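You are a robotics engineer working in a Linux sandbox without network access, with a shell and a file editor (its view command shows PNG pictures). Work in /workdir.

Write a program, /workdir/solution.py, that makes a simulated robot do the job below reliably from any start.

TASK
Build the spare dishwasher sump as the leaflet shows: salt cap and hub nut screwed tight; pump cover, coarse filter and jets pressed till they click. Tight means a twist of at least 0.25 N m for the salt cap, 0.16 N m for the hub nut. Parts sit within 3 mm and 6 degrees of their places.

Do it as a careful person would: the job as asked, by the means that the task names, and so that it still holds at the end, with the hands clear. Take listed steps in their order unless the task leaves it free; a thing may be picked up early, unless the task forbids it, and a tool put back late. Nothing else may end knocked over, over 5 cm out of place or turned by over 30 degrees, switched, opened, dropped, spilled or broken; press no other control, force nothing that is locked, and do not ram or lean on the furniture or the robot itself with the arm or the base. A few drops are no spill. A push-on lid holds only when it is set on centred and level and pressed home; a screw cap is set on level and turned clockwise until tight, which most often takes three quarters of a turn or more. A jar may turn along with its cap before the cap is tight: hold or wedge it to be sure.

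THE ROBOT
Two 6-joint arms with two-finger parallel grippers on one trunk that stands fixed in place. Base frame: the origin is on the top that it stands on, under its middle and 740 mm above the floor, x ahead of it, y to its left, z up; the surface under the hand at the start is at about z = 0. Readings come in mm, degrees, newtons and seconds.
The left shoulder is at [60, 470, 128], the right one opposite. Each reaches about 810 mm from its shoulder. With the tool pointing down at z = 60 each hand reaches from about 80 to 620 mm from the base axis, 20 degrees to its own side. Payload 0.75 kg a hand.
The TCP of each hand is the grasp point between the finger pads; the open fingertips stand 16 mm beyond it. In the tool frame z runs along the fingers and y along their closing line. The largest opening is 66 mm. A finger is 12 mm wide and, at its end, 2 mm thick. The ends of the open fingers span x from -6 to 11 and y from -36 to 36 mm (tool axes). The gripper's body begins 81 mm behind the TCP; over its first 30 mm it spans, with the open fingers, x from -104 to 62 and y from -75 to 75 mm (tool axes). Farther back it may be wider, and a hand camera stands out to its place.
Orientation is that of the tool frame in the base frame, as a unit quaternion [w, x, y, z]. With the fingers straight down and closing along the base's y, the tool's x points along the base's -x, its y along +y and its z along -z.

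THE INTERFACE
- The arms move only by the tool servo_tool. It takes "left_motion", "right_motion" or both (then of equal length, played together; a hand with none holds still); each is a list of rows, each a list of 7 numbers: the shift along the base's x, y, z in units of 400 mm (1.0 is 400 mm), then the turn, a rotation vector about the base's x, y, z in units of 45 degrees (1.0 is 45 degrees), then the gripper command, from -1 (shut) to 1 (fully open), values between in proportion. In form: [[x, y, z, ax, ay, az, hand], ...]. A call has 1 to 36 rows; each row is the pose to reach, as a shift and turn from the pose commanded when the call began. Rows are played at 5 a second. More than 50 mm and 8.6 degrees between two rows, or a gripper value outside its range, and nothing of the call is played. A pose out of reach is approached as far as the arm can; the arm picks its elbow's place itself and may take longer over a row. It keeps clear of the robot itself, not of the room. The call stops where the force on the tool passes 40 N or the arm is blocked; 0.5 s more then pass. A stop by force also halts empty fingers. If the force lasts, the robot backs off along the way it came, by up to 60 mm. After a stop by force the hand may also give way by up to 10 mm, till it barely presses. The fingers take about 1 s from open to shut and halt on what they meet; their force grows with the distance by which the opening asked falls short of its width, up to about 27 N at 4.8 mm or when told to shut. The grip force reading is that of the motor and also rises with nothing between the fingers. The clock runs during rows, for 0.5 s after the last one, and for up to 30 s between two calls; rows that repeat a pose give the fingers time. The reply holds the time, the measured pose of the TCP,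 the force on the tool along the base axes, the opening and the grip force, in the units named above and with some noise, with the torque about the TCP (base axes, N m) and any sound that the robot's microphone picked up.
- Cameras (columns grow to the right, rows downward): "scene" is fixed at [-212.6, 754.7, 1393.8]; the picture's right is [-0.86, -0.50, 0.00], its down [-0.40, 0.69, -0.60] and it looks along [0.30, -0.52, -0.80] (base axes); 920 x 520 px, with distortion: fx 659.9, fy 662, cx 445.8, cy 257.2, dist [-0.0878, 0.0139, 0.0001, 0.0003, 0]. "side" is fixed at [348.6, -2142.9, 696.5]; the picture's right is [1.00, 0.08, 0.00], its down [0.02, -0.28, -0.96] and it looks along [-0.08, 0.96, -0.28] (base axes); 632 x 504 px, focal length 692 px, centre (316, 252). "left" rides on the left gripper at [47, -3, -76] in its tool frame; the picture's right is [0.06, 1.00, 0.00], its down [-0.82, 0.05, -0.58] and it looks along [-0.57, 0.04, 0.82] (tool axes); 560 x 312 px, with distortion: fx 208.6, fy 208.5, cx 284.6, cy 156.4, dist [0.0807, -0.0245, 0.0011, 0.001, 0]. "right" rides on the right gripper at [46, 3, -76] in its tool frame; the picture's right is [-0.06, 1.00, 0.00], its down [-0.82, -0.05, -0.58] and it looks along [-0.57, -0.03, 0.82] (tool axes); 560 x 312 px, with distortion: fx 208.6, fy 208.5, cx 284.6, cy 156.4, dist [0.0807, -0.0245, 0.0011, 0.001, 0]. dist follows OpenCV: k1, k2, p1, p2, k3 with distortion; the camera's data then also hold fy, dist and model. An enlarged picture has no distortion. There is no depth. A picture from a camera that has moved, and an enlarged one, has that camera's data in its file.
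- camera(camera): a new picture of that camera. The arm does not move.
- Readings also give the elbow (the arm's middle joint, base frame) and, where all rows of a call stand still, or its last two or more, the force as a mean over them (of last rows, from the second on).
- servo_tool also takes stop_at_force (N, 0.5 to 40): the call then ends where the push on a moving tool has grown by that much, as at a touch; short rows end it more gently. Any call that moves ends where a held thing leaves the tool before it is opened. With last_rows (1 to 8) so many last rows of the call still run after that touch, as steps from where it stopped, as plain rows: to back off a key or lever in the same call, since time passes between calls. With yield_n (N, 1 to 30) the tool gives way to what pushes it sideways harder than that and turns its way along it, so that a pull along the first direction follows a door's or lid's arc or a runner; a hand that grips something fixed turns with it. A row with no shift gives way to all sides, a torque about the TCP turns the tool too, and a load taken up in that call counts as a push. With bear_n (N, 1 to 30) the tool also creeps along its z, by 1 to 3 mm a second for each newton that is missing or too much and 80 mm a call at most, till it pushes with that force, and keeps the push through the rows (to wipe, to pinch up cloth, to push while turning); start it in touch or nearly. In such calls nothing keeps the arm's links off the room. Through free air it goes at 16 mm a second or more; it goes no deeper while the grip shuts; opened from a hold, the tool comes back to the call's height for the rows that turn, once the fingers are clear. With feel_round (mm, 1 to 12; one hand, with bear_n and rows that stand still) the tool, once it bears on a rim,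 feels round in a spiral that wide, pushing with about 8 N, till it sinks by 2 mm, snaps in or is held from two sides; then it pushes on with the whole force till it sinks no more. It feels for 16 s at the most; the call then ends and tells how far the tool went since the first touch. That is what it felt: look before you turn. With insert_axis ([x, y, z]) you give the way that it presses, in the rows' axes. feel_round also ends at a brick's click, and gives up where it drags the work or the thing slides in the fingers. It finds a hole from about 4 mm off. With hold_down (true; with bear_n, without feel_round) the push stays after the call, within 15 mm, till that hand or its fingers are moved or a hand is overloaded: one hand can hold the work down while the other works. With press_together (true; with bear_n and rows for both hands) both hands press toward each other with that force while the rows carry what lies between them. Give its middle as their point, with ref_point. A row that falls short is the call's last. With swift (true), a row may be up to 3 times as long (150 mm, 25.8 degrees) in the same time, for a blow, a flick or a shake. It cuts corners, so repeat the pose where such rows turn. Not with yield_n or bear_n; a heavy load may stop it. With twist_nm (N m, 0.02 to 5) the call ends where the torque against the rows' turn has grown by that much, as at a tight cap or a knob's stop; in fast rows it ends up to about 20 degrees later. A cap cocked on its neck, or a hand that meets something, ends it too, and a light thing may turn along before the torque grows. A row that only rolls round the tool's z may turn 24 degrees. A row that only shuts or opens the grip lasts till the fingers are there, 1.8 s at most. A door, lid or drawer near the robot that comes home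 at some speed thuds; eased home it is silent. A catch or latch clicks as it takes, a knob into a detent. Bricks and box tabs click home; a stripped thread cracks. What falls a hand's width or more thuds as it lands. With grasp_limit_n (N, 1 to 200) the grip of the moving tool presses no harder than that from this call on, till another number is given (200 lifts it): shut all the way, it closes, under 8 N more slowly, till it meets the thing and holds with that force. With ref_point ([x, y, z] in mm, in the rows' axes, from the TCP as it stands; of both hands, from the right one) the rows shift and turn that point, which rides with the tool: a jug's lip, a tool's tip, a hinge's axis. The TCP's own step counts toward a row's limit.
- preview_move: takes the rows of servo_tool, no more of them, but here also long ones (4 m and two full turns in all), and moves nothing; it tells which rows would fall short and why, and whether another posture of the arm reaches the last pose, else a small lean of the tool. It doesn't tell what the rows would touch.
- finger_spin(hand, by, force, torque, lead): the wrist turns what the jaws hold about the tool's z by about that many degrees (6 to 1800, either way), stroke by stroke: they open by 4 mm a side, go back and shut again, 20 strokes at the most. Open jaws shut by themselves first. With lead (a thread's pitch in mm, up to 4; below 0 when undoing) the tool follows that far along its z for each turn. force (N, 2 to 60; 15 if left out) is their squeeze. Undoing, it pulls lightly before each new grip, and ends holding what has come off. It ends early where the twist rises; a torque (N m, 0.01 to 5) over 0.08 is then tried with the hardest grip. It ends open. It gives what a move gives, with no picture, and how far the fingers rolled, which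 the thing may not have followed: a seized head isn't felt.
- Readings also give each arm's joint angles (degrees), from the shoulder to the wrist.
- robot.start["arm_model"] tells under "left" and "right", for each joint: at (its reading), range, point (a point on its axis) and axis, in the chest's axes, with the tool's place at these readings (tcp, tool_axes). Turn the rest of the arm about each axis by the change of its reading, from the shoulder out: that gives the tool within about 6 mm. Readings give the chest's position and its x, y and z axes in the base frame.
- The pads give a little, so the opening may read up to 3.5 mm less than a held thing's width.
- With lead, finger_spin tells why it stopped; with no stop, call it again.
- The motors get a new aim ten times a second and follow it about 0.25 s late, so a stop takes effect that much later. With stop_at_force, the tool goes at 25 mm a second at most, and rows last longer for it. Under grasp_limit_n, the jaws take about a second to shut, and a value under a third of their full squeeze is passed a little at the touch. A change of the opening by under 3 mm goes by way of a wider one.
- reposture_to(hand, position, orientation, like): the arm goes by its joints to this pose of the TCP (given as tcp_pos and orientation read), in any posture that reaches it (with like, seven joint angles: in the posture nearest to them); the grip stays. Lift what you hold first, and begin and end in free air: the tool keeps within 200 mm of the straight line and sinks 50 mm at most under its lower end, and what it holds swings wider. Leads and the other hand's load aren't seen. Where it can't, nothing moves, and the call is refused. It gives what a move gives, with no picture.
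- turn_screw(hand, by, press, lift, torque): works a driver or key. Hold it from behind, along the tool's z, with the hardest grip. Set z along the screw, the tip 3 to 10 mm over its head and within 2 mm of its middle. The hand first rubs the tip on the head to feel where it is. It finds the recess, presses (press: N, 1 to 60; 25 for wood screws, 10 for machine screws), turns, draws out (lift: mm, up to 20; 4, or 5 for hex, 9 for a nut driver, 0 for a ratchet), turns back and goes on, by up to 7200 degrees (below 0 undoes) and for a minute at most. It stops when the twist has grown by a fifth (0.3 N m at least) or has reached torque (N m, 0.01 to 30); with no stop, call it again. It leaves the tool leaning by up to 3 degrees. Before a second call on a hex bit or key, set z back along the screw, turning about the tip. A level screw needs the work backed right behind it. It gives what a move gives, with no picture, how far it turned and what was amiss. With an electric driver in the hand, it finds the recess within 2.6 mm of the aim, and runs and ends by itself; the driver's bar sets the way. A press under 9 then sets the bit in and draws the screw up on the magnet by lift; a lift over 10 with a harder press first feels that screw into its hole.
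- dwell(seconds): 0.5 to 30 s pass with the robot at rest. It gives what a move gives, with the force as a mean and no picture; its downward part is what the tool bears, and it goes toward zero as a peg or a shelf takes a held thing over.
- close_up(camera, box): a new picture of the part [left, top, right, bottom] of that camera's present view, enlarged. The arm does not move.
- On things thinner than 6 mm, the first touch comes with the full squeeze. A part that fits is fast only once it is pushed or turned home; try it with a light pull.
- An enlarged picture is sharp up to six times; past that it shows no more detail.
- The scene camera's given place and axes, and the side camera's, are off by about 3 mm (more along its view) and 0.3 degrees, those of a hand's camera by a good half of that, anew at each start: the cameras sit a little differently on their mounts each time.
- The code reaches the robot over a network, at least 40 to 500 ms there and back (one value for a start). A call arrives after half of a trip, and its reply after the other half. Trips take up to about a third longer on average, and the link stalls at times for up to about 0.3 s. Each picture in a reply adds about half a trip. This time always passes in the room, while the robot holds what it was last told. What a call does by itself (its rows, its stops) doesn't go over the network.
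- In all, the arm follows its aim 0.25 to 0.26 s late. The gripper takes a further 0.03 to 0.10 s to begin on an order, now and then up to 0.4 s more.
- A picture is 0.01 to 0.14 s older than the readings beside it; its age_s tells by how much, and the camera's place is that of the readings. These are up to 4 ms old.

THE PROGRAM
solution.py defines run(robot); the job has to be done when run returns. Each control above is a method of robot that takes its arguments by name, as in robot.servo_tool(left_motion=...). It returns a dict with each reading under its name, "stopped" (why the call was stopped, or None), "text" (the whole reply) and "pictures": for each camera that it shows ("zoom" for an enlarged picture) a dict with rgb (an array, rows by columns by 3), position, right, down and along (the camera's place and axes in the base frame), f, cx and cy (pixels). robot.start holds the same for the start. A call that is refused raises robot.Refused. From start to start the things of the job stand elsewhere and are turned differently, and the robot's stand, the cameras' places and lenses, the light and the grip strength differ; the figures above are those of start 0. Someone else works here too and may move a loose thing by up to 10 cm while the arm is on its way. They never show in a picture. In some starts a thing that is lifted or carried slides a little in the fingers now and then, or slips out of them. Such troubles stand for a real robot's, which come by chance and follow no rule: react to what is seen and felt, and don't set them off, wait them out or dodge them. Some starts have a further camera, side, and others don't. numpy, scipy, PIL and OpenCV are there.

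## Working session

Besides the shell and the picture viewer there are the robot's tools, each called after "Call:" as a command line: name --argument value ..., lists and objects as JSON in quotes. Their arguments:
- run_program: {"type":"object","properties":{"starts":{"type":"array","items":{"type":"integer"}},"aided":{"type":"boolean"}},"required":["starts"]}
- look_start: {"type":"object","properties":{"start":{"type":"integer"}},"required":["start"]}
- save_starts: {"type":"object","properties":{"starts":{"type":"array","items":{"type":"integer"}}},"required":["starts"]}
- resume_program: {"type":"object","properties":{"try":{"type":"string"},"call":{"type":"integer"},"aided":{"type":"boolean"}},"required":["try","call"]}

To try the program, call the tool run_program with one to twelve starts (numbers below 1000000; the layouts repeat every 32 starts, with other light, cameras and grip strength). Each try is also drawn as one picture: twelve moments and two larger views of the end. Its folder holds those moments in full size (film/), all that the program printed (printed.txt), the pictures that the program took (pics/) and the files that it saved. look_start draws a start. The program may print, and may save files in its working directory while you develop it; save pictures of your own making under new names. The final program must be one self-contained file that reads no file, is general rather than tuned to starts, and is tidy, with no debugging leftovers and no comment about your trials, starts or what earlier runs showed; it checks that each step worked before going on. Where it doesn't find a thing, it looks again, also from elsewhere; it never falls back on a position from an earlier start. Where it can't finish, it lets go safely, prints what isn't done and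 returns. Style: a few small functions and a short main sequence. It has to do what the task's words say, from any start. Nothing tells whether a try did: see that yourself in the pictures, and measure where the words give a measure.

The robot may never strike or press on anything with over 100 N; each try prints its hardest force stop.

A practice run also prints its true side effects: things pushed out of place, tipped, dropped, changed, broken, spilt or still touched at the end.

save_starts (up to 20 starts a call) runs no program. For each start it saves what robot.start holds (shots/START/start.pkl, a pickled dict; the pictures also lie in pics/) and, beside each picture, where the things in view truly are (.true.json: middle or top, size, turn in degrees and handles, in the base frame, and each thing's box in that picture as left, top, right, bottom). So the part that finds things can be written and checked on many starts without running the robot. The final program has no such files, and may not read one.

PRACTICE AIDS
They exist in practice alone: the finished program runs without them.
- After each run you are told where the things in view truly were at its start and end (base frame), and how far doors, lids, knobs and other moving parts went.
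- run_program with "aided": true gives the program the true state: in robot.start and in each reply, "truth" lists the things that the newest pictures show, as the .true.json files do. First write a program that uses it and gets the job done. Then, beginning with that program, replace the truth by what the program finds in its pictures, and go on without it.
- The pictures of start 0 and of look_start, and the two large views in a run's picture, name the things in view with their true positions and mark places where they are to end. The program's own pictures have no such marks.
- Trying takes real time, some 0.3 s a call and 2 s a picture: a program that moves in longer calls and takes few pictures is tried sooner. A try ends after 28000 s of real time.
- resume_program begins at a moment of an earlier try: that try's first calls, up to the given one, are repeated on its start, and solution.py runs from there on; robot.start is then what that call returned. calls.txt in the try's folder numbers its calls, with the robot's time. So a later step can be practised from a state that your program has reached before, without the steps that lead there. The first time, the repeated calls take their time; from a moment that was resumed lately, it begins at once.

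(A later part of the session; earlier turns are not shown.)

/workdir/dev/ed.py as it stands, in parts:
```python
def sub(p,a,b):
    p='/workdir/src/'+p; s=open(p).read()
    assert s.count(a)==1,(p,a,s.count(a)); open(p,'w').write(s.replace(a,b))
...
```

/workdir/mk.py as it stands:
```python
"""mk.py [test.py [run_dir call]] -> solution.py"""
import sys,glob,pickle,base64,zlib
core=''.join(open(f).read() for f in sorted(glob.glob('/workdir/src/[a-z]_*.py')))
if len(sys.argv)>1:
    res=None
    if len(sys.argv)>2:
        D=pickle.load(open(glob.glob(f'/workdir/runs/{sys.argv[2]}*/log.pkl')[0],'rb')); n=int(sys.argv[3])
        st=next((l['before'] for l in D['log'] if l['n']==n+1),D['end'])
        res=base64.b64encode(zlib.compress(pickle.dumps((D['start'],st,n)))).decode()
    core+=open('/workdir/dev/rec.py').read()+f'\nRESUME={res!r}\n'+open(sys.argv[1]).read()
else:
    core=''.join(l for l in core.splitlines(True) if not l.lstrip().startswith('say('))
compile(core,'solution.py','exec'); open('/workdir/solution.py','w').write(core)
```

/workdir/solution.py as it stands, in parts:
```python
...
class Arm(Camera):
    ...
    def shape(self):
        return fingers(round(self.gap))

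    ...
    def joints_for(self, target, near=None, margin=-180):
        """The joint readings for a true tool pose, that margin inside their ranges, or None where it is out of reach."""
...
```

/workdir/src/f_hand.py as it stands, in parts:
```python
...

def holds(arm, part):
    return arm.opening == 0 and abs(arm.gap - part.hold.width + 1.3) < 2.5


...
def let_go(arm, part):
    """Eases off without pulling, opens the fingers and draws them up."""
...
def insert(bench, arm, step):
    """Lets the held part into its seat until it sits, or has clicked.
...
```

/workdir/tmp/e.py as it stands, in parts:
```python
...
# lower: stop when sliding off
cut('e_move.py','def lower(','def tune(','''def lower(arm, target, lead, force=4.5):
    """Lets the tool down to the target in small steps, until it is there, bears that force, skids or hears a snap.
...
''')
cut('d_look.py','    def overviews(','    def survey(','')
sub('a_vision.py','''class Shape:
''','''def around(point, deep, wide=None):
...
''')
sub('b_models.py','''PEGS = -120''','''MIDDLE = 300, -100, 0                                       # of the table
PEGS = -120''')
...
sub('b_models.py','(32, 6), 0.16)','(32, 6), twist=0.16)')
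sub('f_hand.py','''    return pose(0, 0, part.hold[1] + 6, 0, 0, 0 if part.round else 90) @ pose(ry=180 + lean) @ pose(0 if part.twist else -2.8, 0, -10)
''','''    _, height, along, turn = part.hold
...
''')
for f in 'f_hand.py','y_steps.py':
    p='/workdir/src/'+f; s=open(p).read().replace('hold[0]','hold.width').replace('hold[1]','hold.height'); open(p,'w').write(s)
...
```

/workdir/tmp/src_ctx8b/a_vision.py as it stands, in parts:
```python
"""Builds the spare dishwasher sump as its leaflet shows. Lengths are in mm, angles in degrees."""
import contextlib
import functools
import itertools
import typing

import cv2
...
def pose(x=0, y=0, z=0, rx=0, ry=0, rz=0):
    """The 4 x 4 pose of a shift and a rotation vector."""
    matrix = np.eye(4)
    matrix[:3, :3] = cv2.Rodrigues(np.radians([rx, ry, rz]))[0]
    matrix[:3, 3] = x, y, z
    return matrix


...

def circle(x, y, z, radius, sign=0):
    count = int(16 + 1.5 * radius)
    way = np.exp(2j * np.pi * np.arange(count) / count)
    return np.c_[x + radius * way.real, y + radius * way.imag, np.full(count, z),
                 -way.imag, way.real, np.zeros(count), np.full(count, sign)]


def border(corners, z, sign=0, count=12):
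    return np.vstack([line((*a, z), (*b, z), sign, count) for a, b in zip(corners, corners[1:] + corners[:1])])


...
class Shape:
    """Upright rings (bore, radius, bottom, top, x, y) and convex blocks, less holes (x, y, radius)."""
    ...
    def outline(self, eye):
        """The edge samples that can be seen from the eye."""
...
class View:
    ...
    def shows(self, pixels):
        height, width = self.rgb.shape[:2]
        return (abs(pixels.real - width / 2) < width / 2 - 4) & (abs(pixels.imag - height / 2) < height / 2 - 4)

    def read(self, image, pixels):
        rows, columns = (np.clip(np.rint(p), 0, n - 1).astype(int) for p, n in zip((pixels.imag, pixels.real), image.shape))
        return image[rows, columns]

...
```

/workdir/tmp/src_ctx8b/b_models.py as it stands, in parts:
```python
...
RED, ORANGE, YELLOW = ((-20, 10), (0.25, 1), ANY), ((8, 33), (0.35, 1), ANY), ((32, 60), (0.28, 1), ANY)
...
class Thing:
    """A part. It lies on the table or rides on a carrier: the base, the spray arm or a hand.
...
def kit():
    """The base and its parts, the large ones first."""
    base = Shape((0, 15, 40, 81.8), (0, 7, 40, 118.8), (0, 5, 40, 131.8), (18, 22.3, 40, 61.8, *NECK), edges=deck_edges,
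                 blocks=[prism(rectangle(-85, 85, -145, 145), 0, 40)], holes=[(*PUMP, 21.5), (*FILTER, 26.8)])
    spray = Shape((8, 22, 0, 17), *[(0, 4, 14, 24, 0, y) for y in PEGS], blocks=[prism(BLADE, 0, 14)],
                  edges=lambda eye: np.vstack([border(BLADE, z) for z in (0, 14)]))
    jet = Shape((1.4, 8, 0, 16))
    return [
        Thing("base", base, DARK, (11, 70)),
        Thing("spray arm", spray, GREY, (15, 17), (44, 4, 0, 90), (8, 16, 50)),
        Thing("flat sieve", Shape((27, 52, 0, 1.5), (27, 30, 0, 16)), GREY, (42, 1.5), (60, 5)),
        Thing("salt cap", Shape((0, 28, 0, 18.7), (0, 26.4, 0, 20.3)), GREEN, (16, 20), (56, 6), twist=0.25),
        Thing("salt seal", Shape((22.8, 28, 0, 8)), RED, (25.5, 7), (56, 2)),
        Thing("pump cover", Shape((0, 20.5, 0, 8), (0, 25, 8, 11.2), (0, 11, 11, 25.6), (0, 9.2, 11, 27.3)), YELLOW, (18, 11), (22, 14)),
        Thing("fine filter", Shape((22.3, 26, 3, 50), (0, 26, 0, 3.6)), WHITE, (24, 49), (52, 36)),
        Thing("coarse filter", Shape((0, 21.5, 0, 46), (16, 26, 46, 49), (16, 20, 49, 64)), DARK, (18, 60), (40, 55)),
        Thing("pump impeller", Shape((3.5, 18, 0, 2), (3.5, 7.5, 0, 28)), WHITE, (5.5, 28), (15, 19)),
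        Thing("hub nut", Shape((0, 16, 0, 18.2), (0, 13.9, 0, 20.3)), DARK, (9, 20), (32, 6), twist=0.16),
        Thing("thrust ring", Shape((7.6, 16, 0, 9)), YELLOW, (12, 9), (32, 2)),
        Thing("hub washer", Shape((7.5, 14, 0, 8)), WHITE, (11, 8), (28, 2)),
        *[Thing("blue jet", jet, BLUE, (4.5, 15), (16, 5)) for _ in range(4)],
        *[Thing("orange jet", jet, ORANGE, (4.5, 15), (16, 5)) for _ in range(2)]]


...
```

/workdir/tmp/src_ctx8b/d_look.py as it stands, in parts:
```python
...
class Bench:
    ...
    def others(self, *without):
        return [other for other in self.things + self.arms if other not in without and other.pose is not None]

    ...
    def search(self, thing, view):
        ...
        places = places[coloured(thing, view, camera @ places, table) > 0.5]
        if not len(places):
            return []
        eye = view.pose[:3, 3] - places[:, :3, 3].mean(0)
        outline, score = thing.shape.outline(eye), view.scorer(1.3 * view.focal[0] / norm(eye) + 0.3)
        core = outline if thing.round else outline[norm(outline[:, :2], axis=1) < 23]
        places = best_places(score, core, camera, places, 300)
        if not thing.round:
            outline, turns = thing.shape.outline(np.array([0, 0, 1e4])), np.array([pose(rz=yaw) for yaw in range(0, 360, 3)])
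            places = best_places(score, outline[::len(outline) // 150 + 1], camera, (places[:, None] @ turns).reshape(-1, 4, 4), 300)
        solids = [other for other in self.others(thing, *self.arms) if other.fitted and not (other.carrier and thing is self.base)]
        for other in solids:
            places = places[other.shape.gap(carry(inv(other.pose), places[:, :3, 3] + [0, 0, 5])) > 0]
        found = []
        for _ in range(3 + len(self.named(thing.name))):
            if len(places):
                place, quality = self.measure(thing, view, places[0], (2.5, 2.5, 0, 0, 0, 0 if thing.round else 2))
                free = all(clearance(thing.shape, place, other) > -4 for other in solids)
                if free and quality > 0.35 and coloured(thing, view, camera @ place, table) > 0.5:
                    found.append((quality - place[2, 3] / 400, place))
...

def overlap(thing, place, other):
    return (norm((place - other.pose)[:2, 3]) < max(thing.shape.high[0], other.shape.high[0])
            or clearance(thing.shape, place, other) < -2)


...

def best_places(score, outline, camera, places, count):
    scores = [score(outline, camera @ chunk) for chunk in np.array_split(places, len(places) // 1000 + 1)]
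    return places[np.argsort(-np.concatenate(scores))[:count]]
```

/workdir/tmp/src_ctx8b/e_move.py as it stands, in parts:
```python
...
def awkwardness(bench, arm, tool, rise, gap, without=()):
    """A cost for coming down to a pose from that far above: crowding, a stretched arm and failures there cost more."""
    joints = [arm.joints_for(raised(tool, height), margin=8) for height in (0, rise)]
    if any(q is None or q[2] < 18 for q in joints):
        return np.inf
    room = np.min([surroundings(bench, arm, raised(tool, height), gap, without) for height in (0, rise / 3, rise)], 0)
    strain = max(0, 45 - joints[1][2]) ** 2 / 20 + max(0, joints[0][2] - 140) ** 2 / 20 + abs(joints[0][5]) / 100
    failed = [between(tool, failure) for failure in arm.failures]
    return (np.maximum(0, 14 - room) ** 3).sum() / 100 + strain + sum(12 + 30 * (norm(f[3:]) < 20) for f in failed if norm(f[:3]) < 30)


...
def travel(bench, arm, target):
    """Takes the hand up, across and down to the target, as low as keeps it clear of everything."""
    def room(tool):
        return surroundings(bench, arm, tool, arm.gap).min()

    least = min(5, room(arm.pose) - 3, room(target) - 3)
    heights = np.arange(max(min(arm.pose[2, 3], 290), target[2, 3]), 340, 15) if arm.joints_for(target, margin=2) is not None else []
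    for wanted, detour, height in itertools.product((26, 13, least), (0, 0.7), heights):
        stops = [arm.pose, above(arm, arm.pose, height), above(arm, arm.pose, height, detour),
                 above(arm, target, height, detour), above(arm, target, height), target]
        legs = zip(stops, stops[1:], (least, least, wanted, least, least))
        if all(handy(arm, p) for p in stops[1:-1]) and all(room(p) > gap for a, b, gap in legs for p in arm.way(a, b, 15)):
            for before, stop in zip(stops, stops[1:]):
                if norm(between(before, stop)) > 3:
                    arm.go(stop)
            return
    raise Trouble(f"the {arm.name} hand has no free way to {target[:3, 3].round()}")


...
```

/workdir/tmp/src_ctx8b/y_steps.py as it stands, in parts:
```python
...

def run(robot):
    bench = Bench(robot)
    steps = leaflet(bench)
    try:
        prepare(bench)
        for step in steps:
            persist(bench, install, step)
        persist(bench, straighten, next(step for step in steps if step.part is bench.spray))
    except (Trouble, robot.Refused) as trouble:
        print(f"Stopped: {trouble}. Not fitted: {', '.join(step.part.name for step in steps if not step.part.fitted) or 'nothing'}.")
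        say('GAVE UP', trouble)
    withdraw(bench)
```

```bash
cd /workdir && sed -n '311p;595p;596p;669p;696p' solution.py && python3 - <<'EOF'
import sys,re; sys.path.insert(0,'/workdir/dev')
from ed import *
sub('a_vision.py','''"""Builds the spare dishwasher sump as its leaflet shows. Lengths are in mm, angles in degrees."""
''','''"""Builds the spare dishwasher sump as its leaflet shows. Lengths are in mm, angles in degrees.

Things are found and measured by fitting their outlines to the pictures. The base serves as the landmark by which
the arms' readings are corrected. The job itself is at the end of the file.
"""
''')
sub('a_vision.py','''def circle(x, y, z, radius, sign=0):
''','''def circle(x, y, z, radius, sign=0):
    """Edge samples round a level circle."""
''')
sub('a_vision.py','''def border(corners, z, sign=0, count=12):
''','''def border(corners, z, sign=0, count=12):
    """Edge samples round a level polygon."""
''')
sub('b_models.py','''        Thing("pump cover", Shape((0, 20.5, 0, 8), (0, 25, 8, 11.2), (0, 11, 11, 25.6), (0, 9.2, 11, 27.3)), YELLOW, (18, 11), (22, 14)),
''','''        Thing("pump cover", cover, YELLOW, (18, 11), (22, 14)),
''')
sub('b_models.py','''    jet = Shape((1.4, 8, 0, 16))
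''','''    cover = Shape((0, 20.5, 0, 8), (0, 25, 8, 11.2), (0, 11, 11, 25.6), (0, 9.2, 11, 27.3))
    jet = Shape((1.4, 8, 0, 16))
''')
sub('d_look.py','''            outline, turns = thing.shape.outline(np.array([0, 0, 1e4])), np.array([pose(rz=yaw) for yaw in range(0, 360, 3)])
            places = best_places(score, outline[::len(outline) // 150 + 1], camera, (places[:, None] @ turns).reshape(-1, 4, 4), 300)
        solids = [other for other in self.others(thing, *self.arms) if other.fitted and not (other.carrier and thing is self.base)]
''','''            outline = thing.shape.outline(np.array([0, 0, 1e4]))
            turned = (places[:, None] @ np.array([pose(rz=yaw) for yaw in range(0, 360, 3)])).reshape(-1, 4, 4)
            places = best_places(score, outline[::len(outline) // 150 + 1], camera, turned, 300)
        solids = [other for other in self.others(thing, *self.arms)
                  if other.fitted and not (other.carrier and thing is self.base)]
''')
sub('d_look.py','''def overlap(thing, place, other):
''','''def overlap(thing, place, other):
    """Whether a thing at that place would stand in another."""
''')
sub('d_look.py','''def best_places(score, outline, camera, places, count):
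''','''def best_places(score, outline, camera, places, count):
    """So many of the places, those where the outline scores best."""
''')
sub('e_move.py','''    return (np.maximum(0, 14 - room) ** 3).sum() / 100 + strain + sum(12 + 30 * (norm(f[3:]) < 20) for f in failed if norm(f[:3]) < 30)
''','''    repeats = sum(12 + 30 * (norm(miss[3:]) < 20) for miss in failed if norm(miss[:3]) < 30)
    return (np.maximum(0, 14 - room) ** 3).sum() / 100 + strain + repeats
''')
sub('e_move.py','''    heights = np.arange(max(min(arm.pose[2, 3], 290), target[2, 3]), 340, 15) if arm.joints_for(target, margin=2) is not None else []
''','''    lowest = max(min(arm.pose[2, 3], 290), target[2, 3])
    heights = [] if arm.joints_for(target, margin=2) is None else np.arange(lowest, 340, 15)
''')
sub('f_hand.py','''def holds(arm, part):
''','''def holds(arm, part):
    """Whether the fingers are shut on something as wide as the part."""
''')
sub('y_steps.py','''def run(robot):
''','''def run(robot):
    """Builds the sump."""
''')
sub('y_steps.py','''        print(f"Stopped: {trouble}. Not fitted: {', '.join(step.part.name for step in steps if not step.part.fitted) or 'nothing'}.")
''','''        left = [step.part.name for step in steps if not step.part.fitted]
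        print(f"Stopped: {trouble}. Not fitted: {', '.join(left) or 'nothing'}.")
''')
for f in 'f_hand.py','y_steps.py':
    p='/workdir/src/'+f; s=open(p).read(); s=re.sub(r'let_go\(arm, \w+\)','let_go(arm)',s); open(p,'w').write(s)
EOF
grep -n "let_go" src/*.py; python3 mk.py tests/full.py && (time python3 dev/mock.py 12 2>&1 | tail -8)
```

```text
        Thing("pump cover", Shape((0, 20.5, 0, 8), (0, 25, 8, 11.2), (0, 11, 11, 25.6), (0, 9.2, 11, 27.3)), YELLOW, (18, 11), (22, 14)),
            places = best_places(score, outline[::len(outline) // 150 + 1], camera, (places[:, None] @ turns).reshape(-1, 4, 4), 300)
        solids = [other for other in self.others(thing, *self.arms) if other.fitted and not (other.carrier and thing is self.base)]
    return (np.maximum(0, 14 - room) ** 3).sum() / 100 + strain + sum(12 + 30 * (norm(f[3:]) < 20) for f in failed if norm(f[:3]) < 30)
    heights = np.arange(max(min(arm.pose[2, 3], 290), target[2, 3]), 340, 15) if arm.joints_for(target, margin=2) is not None else []
src/f_hand.py:99:def let_go(arm):
src/f_hand.py:126:    let_go(arm)
src/f_hand.py:337:            let_go(arm)
src/y_steps.py:57:        let_go(arm)
[797] spray [ 0.  0. 91.  0.  0.  0.] 0.9
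[798] spray [ 0.  0. 91.  0.  0.  0.] 0.9
[798] hold orange jet 14.5 [-0.  0.  0.  0.  0.  0.] 0.9 0
[808] seated orange jet [-0.   -0.   -2.02] 0.0 snap
[811] spray [ 0.  0. 91.  0.  0.  0.] 0.9
[812] check orange jet [0. 0. 0. 0. 0. 0.] 0.9 snap base [347. -94.  -4.]
[817] spray [ 0.  0. 91.  0.  0.  0.] 0.9

real	2m20.856s
user	2m15.363s
sys	0m0.234s
```

```bash
cd /workdir && sed -n '110,114p;690,693p' runs/032_start2000/calls.txt | cut -c1-260; grep -c snap runs/032_start2000/calls.txt; cat runs/032_start2003/printed.txt; ls runs/032_start2000/pics | tail -4; df -h /workdir | tail -1; python3 mk.py && cp solution.py tmp/final_a.py && cp -r src tmp/src_ctx8c
```

```text
110 207.2 s servo_tool
111 208.4 s servo_tool
112 209.5 s servo_tool
113 210.7 s servo_tool
114 212.8 s servo_tool
690 1223.1 s servo_tool
691 1224.1 s servo_tool
692 1225.1 s servo_tool
693 1226.4 s servo_tool
0
Trying again: the blue jet is not where it was.
Trying again: the right hand was stopped on its way to [371.   8. 171.].
calls 1007 cpu 276
987_zoom.json
987_zoom.png
999_right.json
999_right.png
/dev/vda        252G  6.1G   76G   8% /
```

Call:
run_program --starts '[2012,2013,2014,2015,2016,2017,2018,2019,2020,2021,2022,2023]'

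```text
start 2012: the program ran to its end; ended at 1486 s after 944 calls; force stops 0; side effects: none; picture: runs/033_start2012/film.png
truly, at the start (base frame, mm): sump base middle [349.0, -94.0, 66.0], turned -88.0 degrees; pump impeller middle [189.0, -313.0, 14.0], turned -84.0 degrees; fine filter middle [144.0, 58.0, 25.0], turned -93.0 degrees; flat sieve middle [335.0, 198.0, 8.0], turned -99.0 degrees; salt seal middle [441.0, -295.0, 4.0], turned -97.0 degrees; thrust ring middle [297.0, -298.0, 5.0], turned -79.0 degrees; spray arm middle [164.0, -134.0, 12.0], turned -88.0 degrees; hub washer middle [374.0, -293.0, 4.0], turned -88.0 degrees; pump cover middle [110.0, -334.0, 14.0], turned -104.0 degrees; coarse filter middle [228.0, 193.0, 32.0], turned -104.0 degrees; salt cap middle [442.0, -388.0, 10.0], turned -82.0 degrees; hub nut middle [432.0, 156.0, 10.0], turned -117.0 degrees; blue jet middle [237.0, -369.0, 8.0], turned -76.0 degrees; blue jet middle [282.0, -418.0, 8.0], turned -126.0 degrees; blue jet middle [219.0, -235.0, 8.0], turned -122.0 degrees; blue jet middle [290.0, -371.0, 8.0], turned -94.0 degrees
truly, at the end (base frame, mm): sump base middle [348.0, -95.0, 66.0], turned -89.0 degrees; pump impeller middle [306.0, -171.0, 24.0], turned -113.0 degrees; fine filter middle [328.0, -10.0, 35.0], turned -109.0 degrees; flat sieve middle [328.0, -9.0, 48.0], turned -113.0 degrees; salt seal middle [397.0, -188.0, 44.0], turned -98.0 degrees; thrust ring middle [350.0, -95.0, 87.0], turned -62.0 degrees; spray arm middle [350.0, -95.0, 103.0], turned -91.0 degrees; hub washer middle [350.0, -95.0, 113.0], turned -15.0 degrees; pump cover middle [305.0, -171.0, 47.0], turned -88.0 degrees; coarse filter middle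 [328.0, -10.0, 46.0], turned 107.0 degrees; salt cap middle [396.0, -189.0, 58.0], turned -58.0 degrees; hub nut middle [350.0, -95.0, 128.0], turned -169.0 degrees; blue jet middle [351.0, -10.0, 115.0], turned 143.0 degrees; blue jet middle [349.0, -145.0, 115.0], turned -68.0 degrees; blue jet middle [348.0, -180.0, 115.0], turned -124.0 degrees; blue jet middle [350.0, -45.0, 115.0], turned -65.0 degrees

start 2013: the program ran to its end; ended at 1646 s after 1074 calls; force stops 0; side effects: none; picture: runs/033_start2013/film.png
truly, at the start (base frame, mm): sump base middle [350.0, -84.0, 66.0], turned -88.0 degrees; pump impeller middle [195.0, -258.0, 14.0], turned -79.0 degrees; fine filter middle [208.0, 119.0, 25.0], turned -85.0 degrees; flat sieve middle [329.0, 154.0, 8.0], turned -83.0 degrees; salt seal middle [438.0, -321.0, 4.0], turned -78.0 degrees; thrust ring middle [301.0, -272.0, 5.0], turned -99.0 degrees; spray arm middle [184.0, -83.0, 12.0], turned -85.0 degrees; hub washer middle [362.0, -268.0, 4.0], turned -79.0 degrees; pump cover middle [152.0, -333.0, 14.0], turned -70.0 degrees; coarse filter middle [179.0, 210.0, 32.0], turned -102.0 degrees; salt cap middle [555.0, -371.0, 10.0], turned -81.0 degrees; hub nut middle [443.0, 133.0, 10.0], turned -122.0 degrees; blue jet middle [274.0, -331.0, 8.0], turned -99.0 degrees; blue jet middle [287.0, -413.0, 8.0], turned -62.0 degrees; blue jet middle [345.0, -310.0, 8.0], turned -93.0 degrees; blue jet middle [338.0, -396.0, 8.0], turned -66.0 degrees
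truly, at the end (base frame, mm): sump base middle [356.0, -93.0, 66.0], turned -87.0 degrees; pump impeller middle [315.0, -170.0, 24.0], turned -121.0 degrees; fine filter middle [331.0, -10.0, 35.0], turned -69.0 degrees; flat sieve middle [331.0, -9.0, 48.0], turned -95.0 degrees; salt seal middle [405.0, -185.0, 44.0], turned -90.0 degrees; thrust ring middle [357.0, -93.0, 87.0], turned -141.0 degrees; spray arm middle [357.0, -94.0, 103.0], turned -85.0 degrees; hub washer middle [357.0, -94.0, 113.0], turned -108.0 degrees; pump cover middle [315.0, -171.0, 47.0], turned -81.0 degrees; coarse filter middle [331.0, -10.0, 46.0], turned 156.0 degrees; salt cap middle [406.0, -185.0, 58.0], turned -11.0 degrees; hub nut middle [357.0, -93.0, 128.0], turned -154.0 degrees; blue jet middle [364.0, -178.0, 115.0], turned -63.0 degrees; blue jet middle [350.0, -9.0, 115.0], turned -176.0 degrees; blue jet middle [361.0, -143.0, 115.0], turned -61.0 degrees; blue jet middle [353.0, -44.0, 115.0], turned -32.0 degrees
Trying again: the right hand was stopped on its way to [ 399. -175.   80.].

start 2014: the program ran to its end; ended at 1578 s after 965 calls; force stops 0; side effects: none; picture: runs/033_start2014/film.png
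truly, at the start (base frame, mm): sump base middle [361.0, -86.0, 66.0], turned -93.0 degrees; pump impeller middle [93.0, -189.0, 14.0], turned -72.0 degrees; fine filter middle [222.0, 122.0, 25.0], turned -76.0 degrees; flat sieve middle [331.0, 173.0, 8.0], turned -97.0 degrees; salt seal middle [448.0, -312.0, 4.0], turned -89.0 degrees; thrust ring middle [278.0, -277.0, 5.0], turned -78.0 degrees; spray arm middle [194.0, -85.0, 12.0], turned -80.0 degrees; hub washer middle [363.0, -278.0, 4.0], turned -62.0 degrees; pump cover middle [192.0, -371.0, 14.0], turned -94.0 degrees; coarse filter middle [135.0, 133.0, 32.0], turned -69.0 degrees; salt cap middle [491.0, -390.0, 10.0], turned -81.0 degrees; hub nut middle [426.0, 142.0, 10.0], turned -105.0 degrees; blue jet middle [193.0, -255.0, 8.0], turned -64.0 degrees; blue jet middle [288.0, -393.0, 8.0], turned -61.0 degrees; blue jet middle [337.0, -350.0, 8.0], turned -93.0 degrees; blue jet middle [243.0, -327.0, 8.0], turned -85.0 degrees
truly, at the end (base frame, mm): sump base middle [357.0, -89.0, 66.0], turned -94.0 degrees; pump impeller middle [307.0, -160.0, 24.0], turned -62.0 degrees; fine filter middle [344.0, -2.0, 35.0], turned -82.0 degrees; flat sieve middle [344.0, -2.0, 48.0], turned -117.0 degrees; salt seal middle [395.0, -187.0, 44.0], turned -107.0 degrees; thrust ring middle [359.0, -89.0, 87.0], turned -67.0 degrees; spray arm middle [358.0, -90.0, 103.0], turned -94.0 degrees; hub washer middle [358.0, -90.0, 113.0], turned 86.0 degrees; pump cover middle [307.0, -160.0, 47.0], turned -69.0 degrees; coarse filter middle [344.0, -2.0, 46.0], turned 92.0 degrees; salt cap middle [395.0, -187.0, 58.0], turned -62.0 degrees; hub nut middle [358.0, -89.0, 128.0], turned -147.0 degrees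; blue jet middle [353.0, -174.0, 115.0], turned -52.0 degrees; blue jet middle [364.0, -5.0, 115.0], turned -168.0 degrees; blue jet middle [361.0, -40.0, 115.0], turned -68.0 degrees; blue jet middle [355.0, -140.0, 115.0], turned -41.0 degrees
Trying again: the hub washer is not where it was.

start 2015: the program ran to its end; ended at 1671 s after 1069 calls; force stops 0; side effects: none; picture: runs/033_start2015/film.png
truly, at the start (base frame, mm): sump base middle [376.0, -83.0, 66.0], turned -95.0 degrees; pump impeller middle [207.0, -289.0, 14.0], turned -88.0 degrees; fine filter middle [253.0, 167.0, 25.0], turned -73.0 degrees; flat sieve middle [379.0, 201.0, 8.0], turned -96.0 degrees; salt seal middle [438.0, -326.0, 4.0], turned -90.0 degrees; thrust ring middle [286.0, -291.0, 5.0], turned -90.0 degrees; spray arm middle [185.0, -105.0, 12.0], turned -66.0 degrees; hub washer middle [354.0, -273.0, 4.0], turned -81.0 degrees; pump cover middle [127.0, -314.0, 14.0], turned -119.0 degrees; coarse filter middle [120.0, 152.0, 32.0], turned -60.0 degrees; salt cap middle [522.0, -354.0, 10.0], turned -102.0 degrees; hub nut middle [433.0, 106.0, 10.0], turned -106.0 degrees; blue jet middle [249.0, -335.0, 8.0], turned -93.0 degrees; blue jet middle [289.0, -366.0, 8.0], turned -52.0 degrees; blue jet middle [333.0, -347.0, 8.0], turned -84.0 degrees; blue jet middle [458.0, -267.0, 8.0], turned -115.0 degrees
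truly, at the end (base frame, mm): sump base middle [373.0, -85.0, 66.0], turned -96.0 degrees; pump impeller middle [321.0, -155.0, 24.0], turned -64.0 degrees; fine filter middle [362.0, 2.0, 35.0], turned 49.0 degrees; flat sieve middle [363.0, 2.0, 48.0], turned -174.0 degrees; salt seal middle [408.0, -184.0, 44.0], turned -96.0 degrees; thrust ring middle [374.0, -85.0, 87.0], turned -80.0 degrees; spray arm middle [375.0, -86.0, 103.0], turned -96.0 degrees; hub washer middle [375.0, -85.0, 113.0], turned -28.0 degrees; pump cover middle [321.0, -155.0, 47.0], turned -140.0 degrees; coarse filter middle [362.0, 2.0, 46.0], turned 68.0 degrees; salt cap middle [408.0, -184.0, 58.0], turned -159.0 degrees; hub nut middle [374.0, -85.0, 128.0], turned -103.0 degrees; blue jet middle [366.0, -170.0, 115.0], turned -52.0 degrees; blue jet middle [370.0, -135.0, 115.0], turned -12.0 degrees; blue jet middle [379.0, -36.0, 115.0], turned -58.0 degrees; blue jet middle [383.0, -1.0, 115.0], turned -107.0 degrees
Trying again: the flat sieve does not sit right.
Trying again: the fingers did not get round the flat sieve.

start 2016: the program ran to its end; ended at 1496 s after 980 calls; force stops 0; side effects: none; picture: runs/033_start2016/film.png
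truly, at the start (base frame, mm): sump base middle [351.0, -91.0, 66.0], turned -90.0 degrees; pump impeller middle [228.0, -294.0, 14.0], turned -71.0 degrees; fine filter middle [230.0, 164.0, 25.0], turned -88.0 degrees; flat sieve middle [354.0, 151.0, 8.0], turned -102.0 degrees; salt seal middle [442.0, -299.0, 4.0], turned -91.0 degrees; thrust ring middle [298.0, -280.0, 5.0], turned -74.0 degrees; spray arm middle [196.0, -109.0, 12.0], turned -81.0 degrees; hub washer middle [349.0, -296.0, 4.0], turned -93.0 degrees; pump cover middle [154.0, -332.0, 14.0], turned -126.0 degrees; coarse filter middle [116.0, 119.0, 32.0], turned -127.0 degrees; salt cap middle [461.0, -387.0, 10.0], turned -68.0 degrees; hub nut middle [451.0, 108.0, 10.0], turned -90.0 degrees; blue jet middle [245.0, -375.0, 8.0], turned -107.0 degrees; blue jet middle [393.0, -433.0, 8.0], turned -54.0 degrees; blue jet middle [317.0, -344.0, 8.0], turned -78.0 degrees; blue jet middle [333.0, -420.0, 8.0], turned -54.0 degrees
truly, at the end (base frame, mm): sump base middle [349.0, -94.0, 66.0], turned -90.0 degrees; pump impeller middle [304.0, -169.0, 24.0], turned -101.0 degrees; fine filter middle [331.0, -9.0, 35.0], turned -88.0 degrees; flat sieve middle [331.0, -10.0, 48.0], turned -117.0 degrees; salt seal middle [393.0, -189.0, 44.0], turned -91.0 degrees; thrust ring middle [351.0, -94.0, 87.0], turned 61.0 degrees; spray arm middle [350.0, -93.0, 103.0], turned -90.0 degrees; hub washer middle [350.0, -93.0, 113.0], turned 88.0 degrees; pump cover middle [304.0, -169.0, 47.0], turned -143.0 degrees; coarse filter middle [331.0, -9.0, 46.0], turned 98.0 degrees; salt cap middle [394.0, -189.0, 58.0], turned -43.0 degrees; hub nut middle [350.0, -94.0, 128.0], turned -128.0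 degrees; blue jet middle [350.0, -143.0, 115.0], turned -48.0 degrees; blue jet middle [351.0, -8.0, 115.0], turned -160.0 degrees; blue jet middle [350.0, -178.0, 115.0], turned -57.0 degrees; blue jet middle [351.0, -43.0, 115.0], turned 6.0 degrees

start 2017: the program ran to its end; ended at 1608 s after 969 calls; force stops 0; side effects: none; picture: runs/033_start2017/film.png
truly, at the start (base frame, mm): sump base middle [376.0, -88.0, 66.0], turned -85.0 degrees; pump impeller middle [170.0, -280.0, 14.0], turned -87.0 degrees; fine filter middle [180.0, 96.0, 25.0], turned -71.0 degrees; flat sieve middle [342.0, 166.0, 8.0], turned -105.0 degrees; salt seal middle [431.0, -288.0, 4.0], turned -89.0 degrees; thrust ring middle [275.0, -280.0, 5.0], turned -87.0 degrees; spray arm middle [188.0, -96.0, 12.0], turned -106.0 degrees; hub washer middle [327.0, -276.0, 4.0], turned -103.0 degrees; pump cover middle [191.0, -355.0, 14.0], turned -73.0 degrees; coarse filter middle [180.0, 221.0, 32.0], turned -93.0 degrees; salt cap middle [491.0, -381.0, 10.0], turned -127.0 degrees; hub nut middle [447.0, 98.0, 10.0], turned -86.0 degrees; blue jet middle [274.0, -349.0, 8.0], turned -98.0 degrees; blue jet middle [257.0, -384.0, 8.0], turned -98.0 degrees; blue jet middle [330.0, -346.0, 8.0], turned -77.0 degrees; blue jet middle [319.0, -391.0, 8.0], turned -55.0 degrees
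truly, at the end (base frame, mm): sump base middle [370.0, -94.0, 66.0], turned -87.0 degrees; pump impeller middle [329.0, -171.0, 24.0], turned -129.0 degrees; fine filter middle [347.0, -11.0, 35.0], turned 156.0 degrees; flat sieve middle [348.0, -11.0, 48.0], turned -117.0 degrees; salt seal middle [419.0, -188.0, 44.0], turned -116.0 degrees; thrust ring middle [371.0, -94.0, 87.0], turned -84.0 degrees; spray arm middle [371.0, -95.0, 103.0], turned -88.0 degrees; hub washer middle [371.0, -94.0, 113.0], turned -146.0 degrees; pump cover middle [329.0, -171.0, 47.0], turned -74.0 degrees; coarse filter middle [347.0, -11.0, 46.0], turned 150.0 degrees; salt cap middle [419.0, -187.0, 58.0], turned -115.0 degrees; hub nut middle [371.0, -94.0, 128.0], turned -88.0 degrees; blue jet middle [369.0, -45.0, 115.0], turned -51.0 degrees; blue jet middle [368.0, -10.0, 115.0], turned 155.0 degrees; blue jet middle [374.0, -180.0, 115.0], turned -33.0 degrees; blue jet middle [373.0, -145.0, 115.0], turned 11.0 degrees

start 2018: the program ran to its end; ended at 1689 s after 978 calls; force stops 0; side effects: none; picture: runs/033_start2018/film.png
truly, at the start (base frame, mm): sump base middle [372.0, -94.0, 66.0], turned -86.0 degrees; pump impeller middle [216.0, -257.0, 14.0], turned -115.0 degrees; fine filter middle [185.0, 139.0, 25.0], turned -126.0 degrees; flat sieve middle [332.0, 143.0, 8.0], turned -95.0 degrees; salt seal middle [435.0, -309.0, 4.0], turned -101.0 degrees; thrust ring middle [309.0, -299.0, 5.0], turned -87.0 degrees; spray arm middle [166.0, -71.0, 12.0], turned -78.0 degrees; hub washer middle [365.0, -299.0, 4.0], turned -87.0 degrees; pump cover middle [141.0, -250.0, 14.0], turned -87.0 degrees; coarse filter middle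 [205.0, 227.0, 32.0], turned -78.0 degrees; salt cap middle [456.0, -417.0, 10.0], turned -101.0 degrees; hub nut middle [454.0, 105.0, 10.0], turned -106.0 degrees; blue jet middle [184.0, -311.0, 8.0], turned -103.0 degrees; blue jet middle [215.0, -400.0, 8.0], turned -76.0 degrees; blue jet middle [252.0, -371.0, 8.0], turned -121.0 degrees; blue jet middle [295.0, -411.0, 8.0], turned -99.0 degrees
truly, at the end (base frame, mm): sump base middle [370.0, -95.0, 66.0], turned -87.0 degrees; pump impeller middle [330.0, -172.0, 24.0], turned -143.0 degrees; fine filter middle [348.0, -12.0, 35.0], turned 26.0 degrees; flat sieve middle [348.0, -11.0, 48.0], turned -109.0 degrees; salt seal middle [420.0, -188.0, 44.0], turned -99.0 degrees; thrust ring middle [372.0, -95.0, 87.0], turned -70.0 degrees; spray arm middle [372.0, -95.0, 103.0], turned -86.0 degrees; hub washer middle [372.0, -95.0, 113.0], turned 22.0 degrees; pump cover middle [329.0, -172.0, 47.0], turned -114.0 degrees; coarse filter middle [348.0, -12.0, 46.0], turned 163.0 degrees; salt cap middle [420.0, -188.0, 58.0], turned -89.0 degrees; hub nut middle [372.0, -95.0, 128.0], turned -152.0 degrees; blue jet middle [377.0, -180.0, 115.0], turned -71.0 degrees; blue jet middle [375.0, -145.0, 115.0], turned -37.0 degrees; blue jet middle [369.0, -46.0, 115.0], turned -91.0 degrees; blue jet middle [367.0, -11.0, 115.0], turned 146.0 degrees

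start 2019: the program ran to its end; ended at 1430 s after 940 calls; force stops 0; side effects: none; picture: runs/033_start2019/film.png
truly, at the start (base frame, mm): sump base middle [361.0, -80.0, 66.0], turned -89.0 degrees; pump impeller middle [230.0, -339.0, 14.0], turned -92.0 degrees; fine filter middle [126.0, 67.0, 25.0], turned -117.0 degrees; flat sieve middle [350.0, 206.0, 8.0], turned -99.0 degrees; salt seal middle [434.0, -281.0, 4.0], turned -87.0 degrees; thrust ring middle [314.0, -271.0, 5.0], turned -69.0 degrees; spray arm middle [166.0, -122.0, 12.0], turned -89.0 degrees; hub washer middle [366.0, -259.0, 4.0], turned -92.0 degrees; pump cover middle [115.0, -317.0, 14.0], turned -62.0 degrees; coarse filter middle [211.0, 193.0, 32.0], turned -81.0 degrees; salt cap middle [501.0, -377.0, 10.0], turned -63.0 degrees; hub nut middle [450.0, 157.0, 10.0], turned -128.0 degrees; blue jet middle [282.0, -320.0, 8.0], turned -85.0 degrees; blue jet middle [178.0, -368.0, 8.0], turned -110.0 degrees; blue jet middle [262.0, -284.0, 8.0], turned -90.0 degrees; blue jet middle [300.0, -366.0, 8.0], turned -113.0 degrees
truly, at the end (base frame, mm): sump base middle [360.0, -81.0, 66.0], turned -89.0 degrees; pump impeller middle [317.0, -156.0, 24.0], turned -107.0 degrees; fine filter middle [340.0, 4.0, 35.0], turned -130.0 degrees; flat sieve middle [340.0, 4.0, 48.0], turned -114.0 degrees; salt seal middle [406.0, -175.0, 44.0], turned -101.0 degrees; thrust ring middle [362.0, -81.0, 87.0], turned -98.0 degrees; spray arm middle [362.0, -82.0, 103.0], turned -88.0 degrees; hub washer middle [362.0, -81.0, 113.0], turned -120.0 degrees; pump cover middle [317.0, -157.0, 47.0], turned -91.0 degrees; coarse filter middle [340.0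, 4.0, 46.0], turned -80.0 degrees; salt cap middle [407.0, -175.0, 58.0], turned -38.0 degrees; hub nut middle [362.0, -81.0, 128.0], turned -164.0 degrees; blue jet middle [360.0, -32.0, 115.0], turned -51.0 degrees; blue jet middle [363.0, -132.0, 115.0], turned -82.0 degrees; blue jet middle [364.0, -167.0, 115.0], turned -104.0 degrees; blue jet middle [359.0, 3.0, 115.0], turned 127.0 degrees

start 2020: the program ran to its end; ended at 1902 s after 937 calls; force stops 0; side effects: none; picture: runs/033_start2020/film.png
truly, at the start (base frame, mm): sump base middle [383.0, -95.0, 66.0], turned -91.0 degrees; pump impeller middle [232.0, -279.0, 14.0], turned -57.0 degrees; fine filter middle [160.0, 84.0, 25.0], turned -79.0 degrees; flat sieve middle [350.0, 183.0, 8.0], turned -106.0 degrees; salt seal middle [433.0, -288.0, 4.0], turned -80.0 degrees; thrust ring middle [318.0, -286.0, 5.0], turned -95.0 degrees; spray arm middle [244.0, -69.0, 12.0], turned -96.0 degrees; hub washer middle [372.0, -294.0, 4.0], turned -93.0 degrees; pump cover middle [142.0, -260.0, 14.0], turned -101.0 degrees; coarse filter middle [216.0, 207.0, 32.0], turned -59.0 degrees; salt cap middle [489.0, -374.0, 10.0], turned -101.0 degrees; hub nut middle [457.0, 139.0, 10.0], turned -86.0 degrees; blue jet middle [287.0, -347.0, 8.0], turned -82.0 degrees; blue jet middle [237.0, -344.0, 8.0], turned -110.0 degrees; blue jet middle [417.0, -353.0, 8.0], turned -86.0 degrees; blue jet middle [277.0, -402.0, 8.0], turned -72.0 degrees
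truly, at the end (base frame, mm): sump base middle [380.0, -98.0, 66.0], turned -91.0 degrees; pump impeller middle [334.0, -172.0, 24.0], turned -88.0 degrees; fine filter middle [364.0, -14.0, 35.0], turned 98.0 degrees; flat sieve middle [363.0, -14.0, 48.0], turned -4.0 degrees; salt seal middle [423.0, -194.0, 44.0], turned -111.0 degrees; spray arm middle [381.0, -99.0, 103.0], turned -92.0 degrees; hub washer middle [382.0, -99.0, 113.0], turned 10.0 degrees; pump cover middle [334.0, -172.0, 47.0], turned -132.0 degrees; coarse filter middle [364.0, -14.0, 46.0], turned 165.0 degrees; salt cap middle [424.0, -194.0, 58.0], turned -79.0 degrees; hub nut middle [381.0, -98.0, 128.0], turned -124.0 degrees; blue jet middle [379.0, -184.0, 115.0], turned -39.0 degrees; blue jet middle [380.0, -149.0, 115.0], turned -67.0 degrees; blue jet middle [384.0, -14.0, 115.0], turned -177.0 degrees; blue jet middle [383.0, -49.0, 115.0], turned -29.0 degrees; orange jet middle [385.0, 21.0, 115.0], turned 137.0 degrees

start 2021: the program ran to its end; ended at 1471 s after 960 calls; force stops 0; side effects: none; picture: runs/033_start2021/film.png
truly, at the start (base frame, mm): sump base middle [336.0, -81.0, 66.0], turned -90.0 degrees; pump impeller middle [217.0, -311.0, 14.0], turned -120.0 degrees; fine filter middle [210.0, 146.0, 25.0], turned -89.0 degrees; flat sieve middle [406.0, 196.0, 8.0], turned -80.0 degrees; salt seal middle [430.0, -284.0, 4.0], turned -98.0 degrees; thrust ring middle [280.0, -285.0, 5.0], turned -87.0 degrees; spray arm middle [161.0, -68.0, 12.0], turned -88.0 degrees; hub washer middle [454.0, -209.0, 4.0], turned -98.0 degrees; pump cover middle [128.0, -330.0, 14.0], turned -69.0 degrees; coarse filter middle [281.0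, 228.0, 32.0], turned -65.0 degrees; salt cap middle [487.0, -376.0, 10.0], turned -78.0 degrees; hub nut middle [455.0, 82.0, 10.0], turned -90.0 degrees; blue jet middle [165.0, -231.0, 8.0], turned -100.0 degrees; blue jet middle [418.0, -365.0, 8.0], turned -129.0 degrees; blue jet middle [339.0, -319.0, 8.0], turned -103.0 degrees; blue jet middle [292.0, -421.0, 8.0], turned -73.0 degrees
truly, at the end (base frame, mm): sump base middle [331.0, -85.0, 66.0], turned -91.0 degrees; pump impeller middle [284.0, -158.0, 24.0], turned -138.0 degrees; fine filter middle [315.0, 0.0, 35.0], turned -93.0 degrees; flat sieve middle [315.0, -1.0, 48.0], turned -113.0 degrees; salt seal middle [374.0, -181.0, 44.0], turned -115.0 degrees; thrust ring middle [332.0, -85.0, 87.0], turned -74.0 degrees; spray arm middle [332.0, -85.0, 103.0], turned -92.0 degrees; hub washer middle [332.0, -85.0, 113.0], turned 124.0 degrees; pump cover middle [285.0, -159.0, 47.0], turned -71.0 degrees; coarse filter middle [315.0, 0.0, 46.0], turned -68.0 degrees; salt cap middle [374.0, -181.0, 58.0], turned -55.0 degrees; hub nut middle [332.0, -85.0, 128.0], turned -173.0 degrees; blue jet middle [329.0, -170.0, 115.0], turned -89.0 degrees; blue jet middle [334.0, -35.0, 115.0], turned -89.0 degrees; blue jet middle [330.0, -135.0, 115.0], turned -60.0 degrees; blue jet middle [336.0, 0.0, 115.0], turned 180.0 degrees

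start 2022: the program ran to its end; ended at 4 s after 3 calls; force stops 0; side effects: none; picture: runs/033_start2022/film.png
truly, at the start (base frame, mm): sump base middle [329.0, -83.0, 66.0], turned -90.0 degrees; pump impeller middle [200.0, -296.0, 14.0], turned -85.0 degrees; fine filter middle [196.0, 92.0, 25.0], turned -83.0 degrees; flat sieve middle [358.0, 184.0, 8.0], turned -101.0 degrees; salt seal middle [425.0, -274.0, 4.0], turned -88.0 degrees; thrust ring middle [302.0, -282.0, 5.0], turned -85.0 degrees; spray arm middle [189.0, -91.0, 12.0], turned -94.0 degrees; hub washer middle [446.0, -184.0, 4.0], turned -92.0 degrees; pump cover middle [178.0, -371.0, 14.0], turned -79.0 degrees; coarse filter middle [228.0, 208.0, 32.0], turned -94.0 degrees; salt cap middle [521.0, -394.0, 10.0], turned -94.0 degrees; hub nut middle [460.0, 103.0, 10.0], turned -87.0 degrees; blue jet middle [246.0, -376.0, 8.0], turned -88.0 degrees; blue jet middle [269.0, -328.0, 8.0], turned -67.0 degrees; blue jet middle [366.0, -296.0, 8.0], turned -70.0 degrees; blue jet middle [319.0, -337.0, 8.0], turned -103.0 degrees
truly, at the end (base frame, mm): sump base middle [329.0, -83.0, 66.0], turned -90.0 degrees; pump impeller middle [200.0, -296.0, 14.0], turned -85.0 degrees; fine filter middle [196.0, 92.0, 25.0], turned -83.0 degrees; flat sieve middle [358.0, 184.0, 8.0], turned -101.0 degrees; salt seal middle [425.0, -274.0, 4.0], turned -88.0 degrees; thrust ring middle [302.0, -282.0, 5.0], turned -85.0 degrees; spray arm middle [189.0, -91.0, 12.0], turned -94.0 degrees; hub washer middle [446.0, -184.0, 4.0], turned -92.0 degrees; pump cover middle [178.0, -371.0, 14.0], turned -79.0 degrees; coarse filter middle [228.0, 208.0, 32.0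], turned -94.0 degrees; salt cap middle [521.0, -394.0, 10.0], turned -94.0 degrees; hub nut middle [460.0, 103.0, 10.0], turned -87.0 degrees; blue jet middle [246.0, -376.0, 8.0], turned -88.0 degrees; blue jet middle [269.0, -328.0, 8.0], turned -67.0 degrees; blue jet middle [366.0, -296.0, 8.0], turned -70.0 degrees; blue jet middle [319.0, -337.0, 8.0], turned -103.0 degrees
Stopped: the left hand has no free way to [305. 615. 255.]. Not fitted: pump impeller, pump cover, fine filter, flat sieve, coarse filter, salt seal, salt cap, thrust ring, spray arm, hub washer, hub nut, orange jet, blue jet, blue jet, blue jet, blue jet, orange jet.

start 2023: the program ran to its end; ended at 1297 s after 653 calls; force stops 0; side effects: none; picture: runs/033_start2023/film.png
truly, at the start (base frame, mm): sump base middle [368.0, -94.0, 66.0], turned -86.0 degrees; pump impeller middle [222.0, -276.0, 14.0], turned -67.0 degrees; fine filter middle [227.0, 117.0, 25.0], turned -95.0 degrees; flat sieve middle [382.0, 196.0, 8.0], turned -76.0 degrees; salt seal middle [445.0, -290.0, 4.0], turned -90.0 degrees; thrust ring middle [286.0, -293.0, 5.0], turned -86.0 degrees; spray arm middle [163.0, -92.0, 12.0], turned -87.0 degrees; hub washer middle [375.0, -289.0, 4.0], turned -83.0 degrees; pump cover middle [86.0, -315.0, 14.0], turned -128.0 degrees; coarse filter middle [125.0, 110.0, 32.0], turned -108.0 degrees; salt cap middle [558.0, -371.0, 10.0], turned -90.0 degrees; hub nut middle [360.0, 91.0, 10.0], turned -102.0 degrees; blue jet middle [331.0, -295.0, 8.0], turned -72.0 degrees; blue jet middle [156.0, -372.0, 8.0], turned -81.0 degrees; blue jet middle [204.0, -330.0, 8.0], turned -99.0 degrees; blue jet middle [308.0, -423.0, 8.0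], turned -68.0 degrees
truly, at the end (base frame, mm): sump base middle [368.0, -94.0, 66.0], turned -86.0 degrees; pump impeller middle [330.0, -172.0, 24.0], turned -92.0 degrees; fine filter middle [342.0, -11.0, 35.0], turned 134.0 degrees; flat sieve middle [341.0, -12.0, 48.0], turned 47.0 degrees; salt seal middle [445.0, -290.0, 4.0], turned -90.0 degrees; thrust ring middle [286.0, -293.0, 5.0], turned -86.0 degrees; spray arm middle [163.0, -92.0, 12.0], turned -87.0 degrees; hub washer middle [375.0, -289.0, 4.0], turned -83.0 degrees; pump cover middle [329.0, -173.0, 47.0], turned -153.0 degrees; coarse filter middle [167.0, 89.0, 24.0], turned -120.0 degrees; salt cap middle [558.0, -371.0, 10.0], turned -90.0 degrees; hub nut middle [360.0, 91.0, 10.0], turned -102.0 degrees; blue jet middle [331.0, -295.0, 8.0], turned -72.0 degrees; blue jet middle [156.0, -372.0, 8.0], turned -81.0 degrees; blue jet middle [204.0, -330.0, 8.0], turned -99.0 degrees; blue jet middle [308.0, -423.0, 8.0], turned -68.0 degrees
Trying again: the left hand was stopped on its way to [134. 113. 335.].
Trying again: the right hand has no free way to [137.  98. 125.].
Trying again: the left hand was stopped on its way to [134.  95. 105.].
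Trying again: the coarse filter was not found.
Trying again: the coarse filter was not found.
Trying again: the coarse filter was not found.
Trying again: the coarse filter was not found.
Trying again: the coarse filter was not found.
Trying again: the coarse filter was not found.
Trying again: the coarse filter was not found.
Stopped: the coarse filter could not be put in its place. Not fitted: coarse filter, salt seal, salt cap, thrust ring, spray arm, hub washer, hub nut, orange jet, blue jet, blue jet, blue jet, blue jet, orange jet.
```

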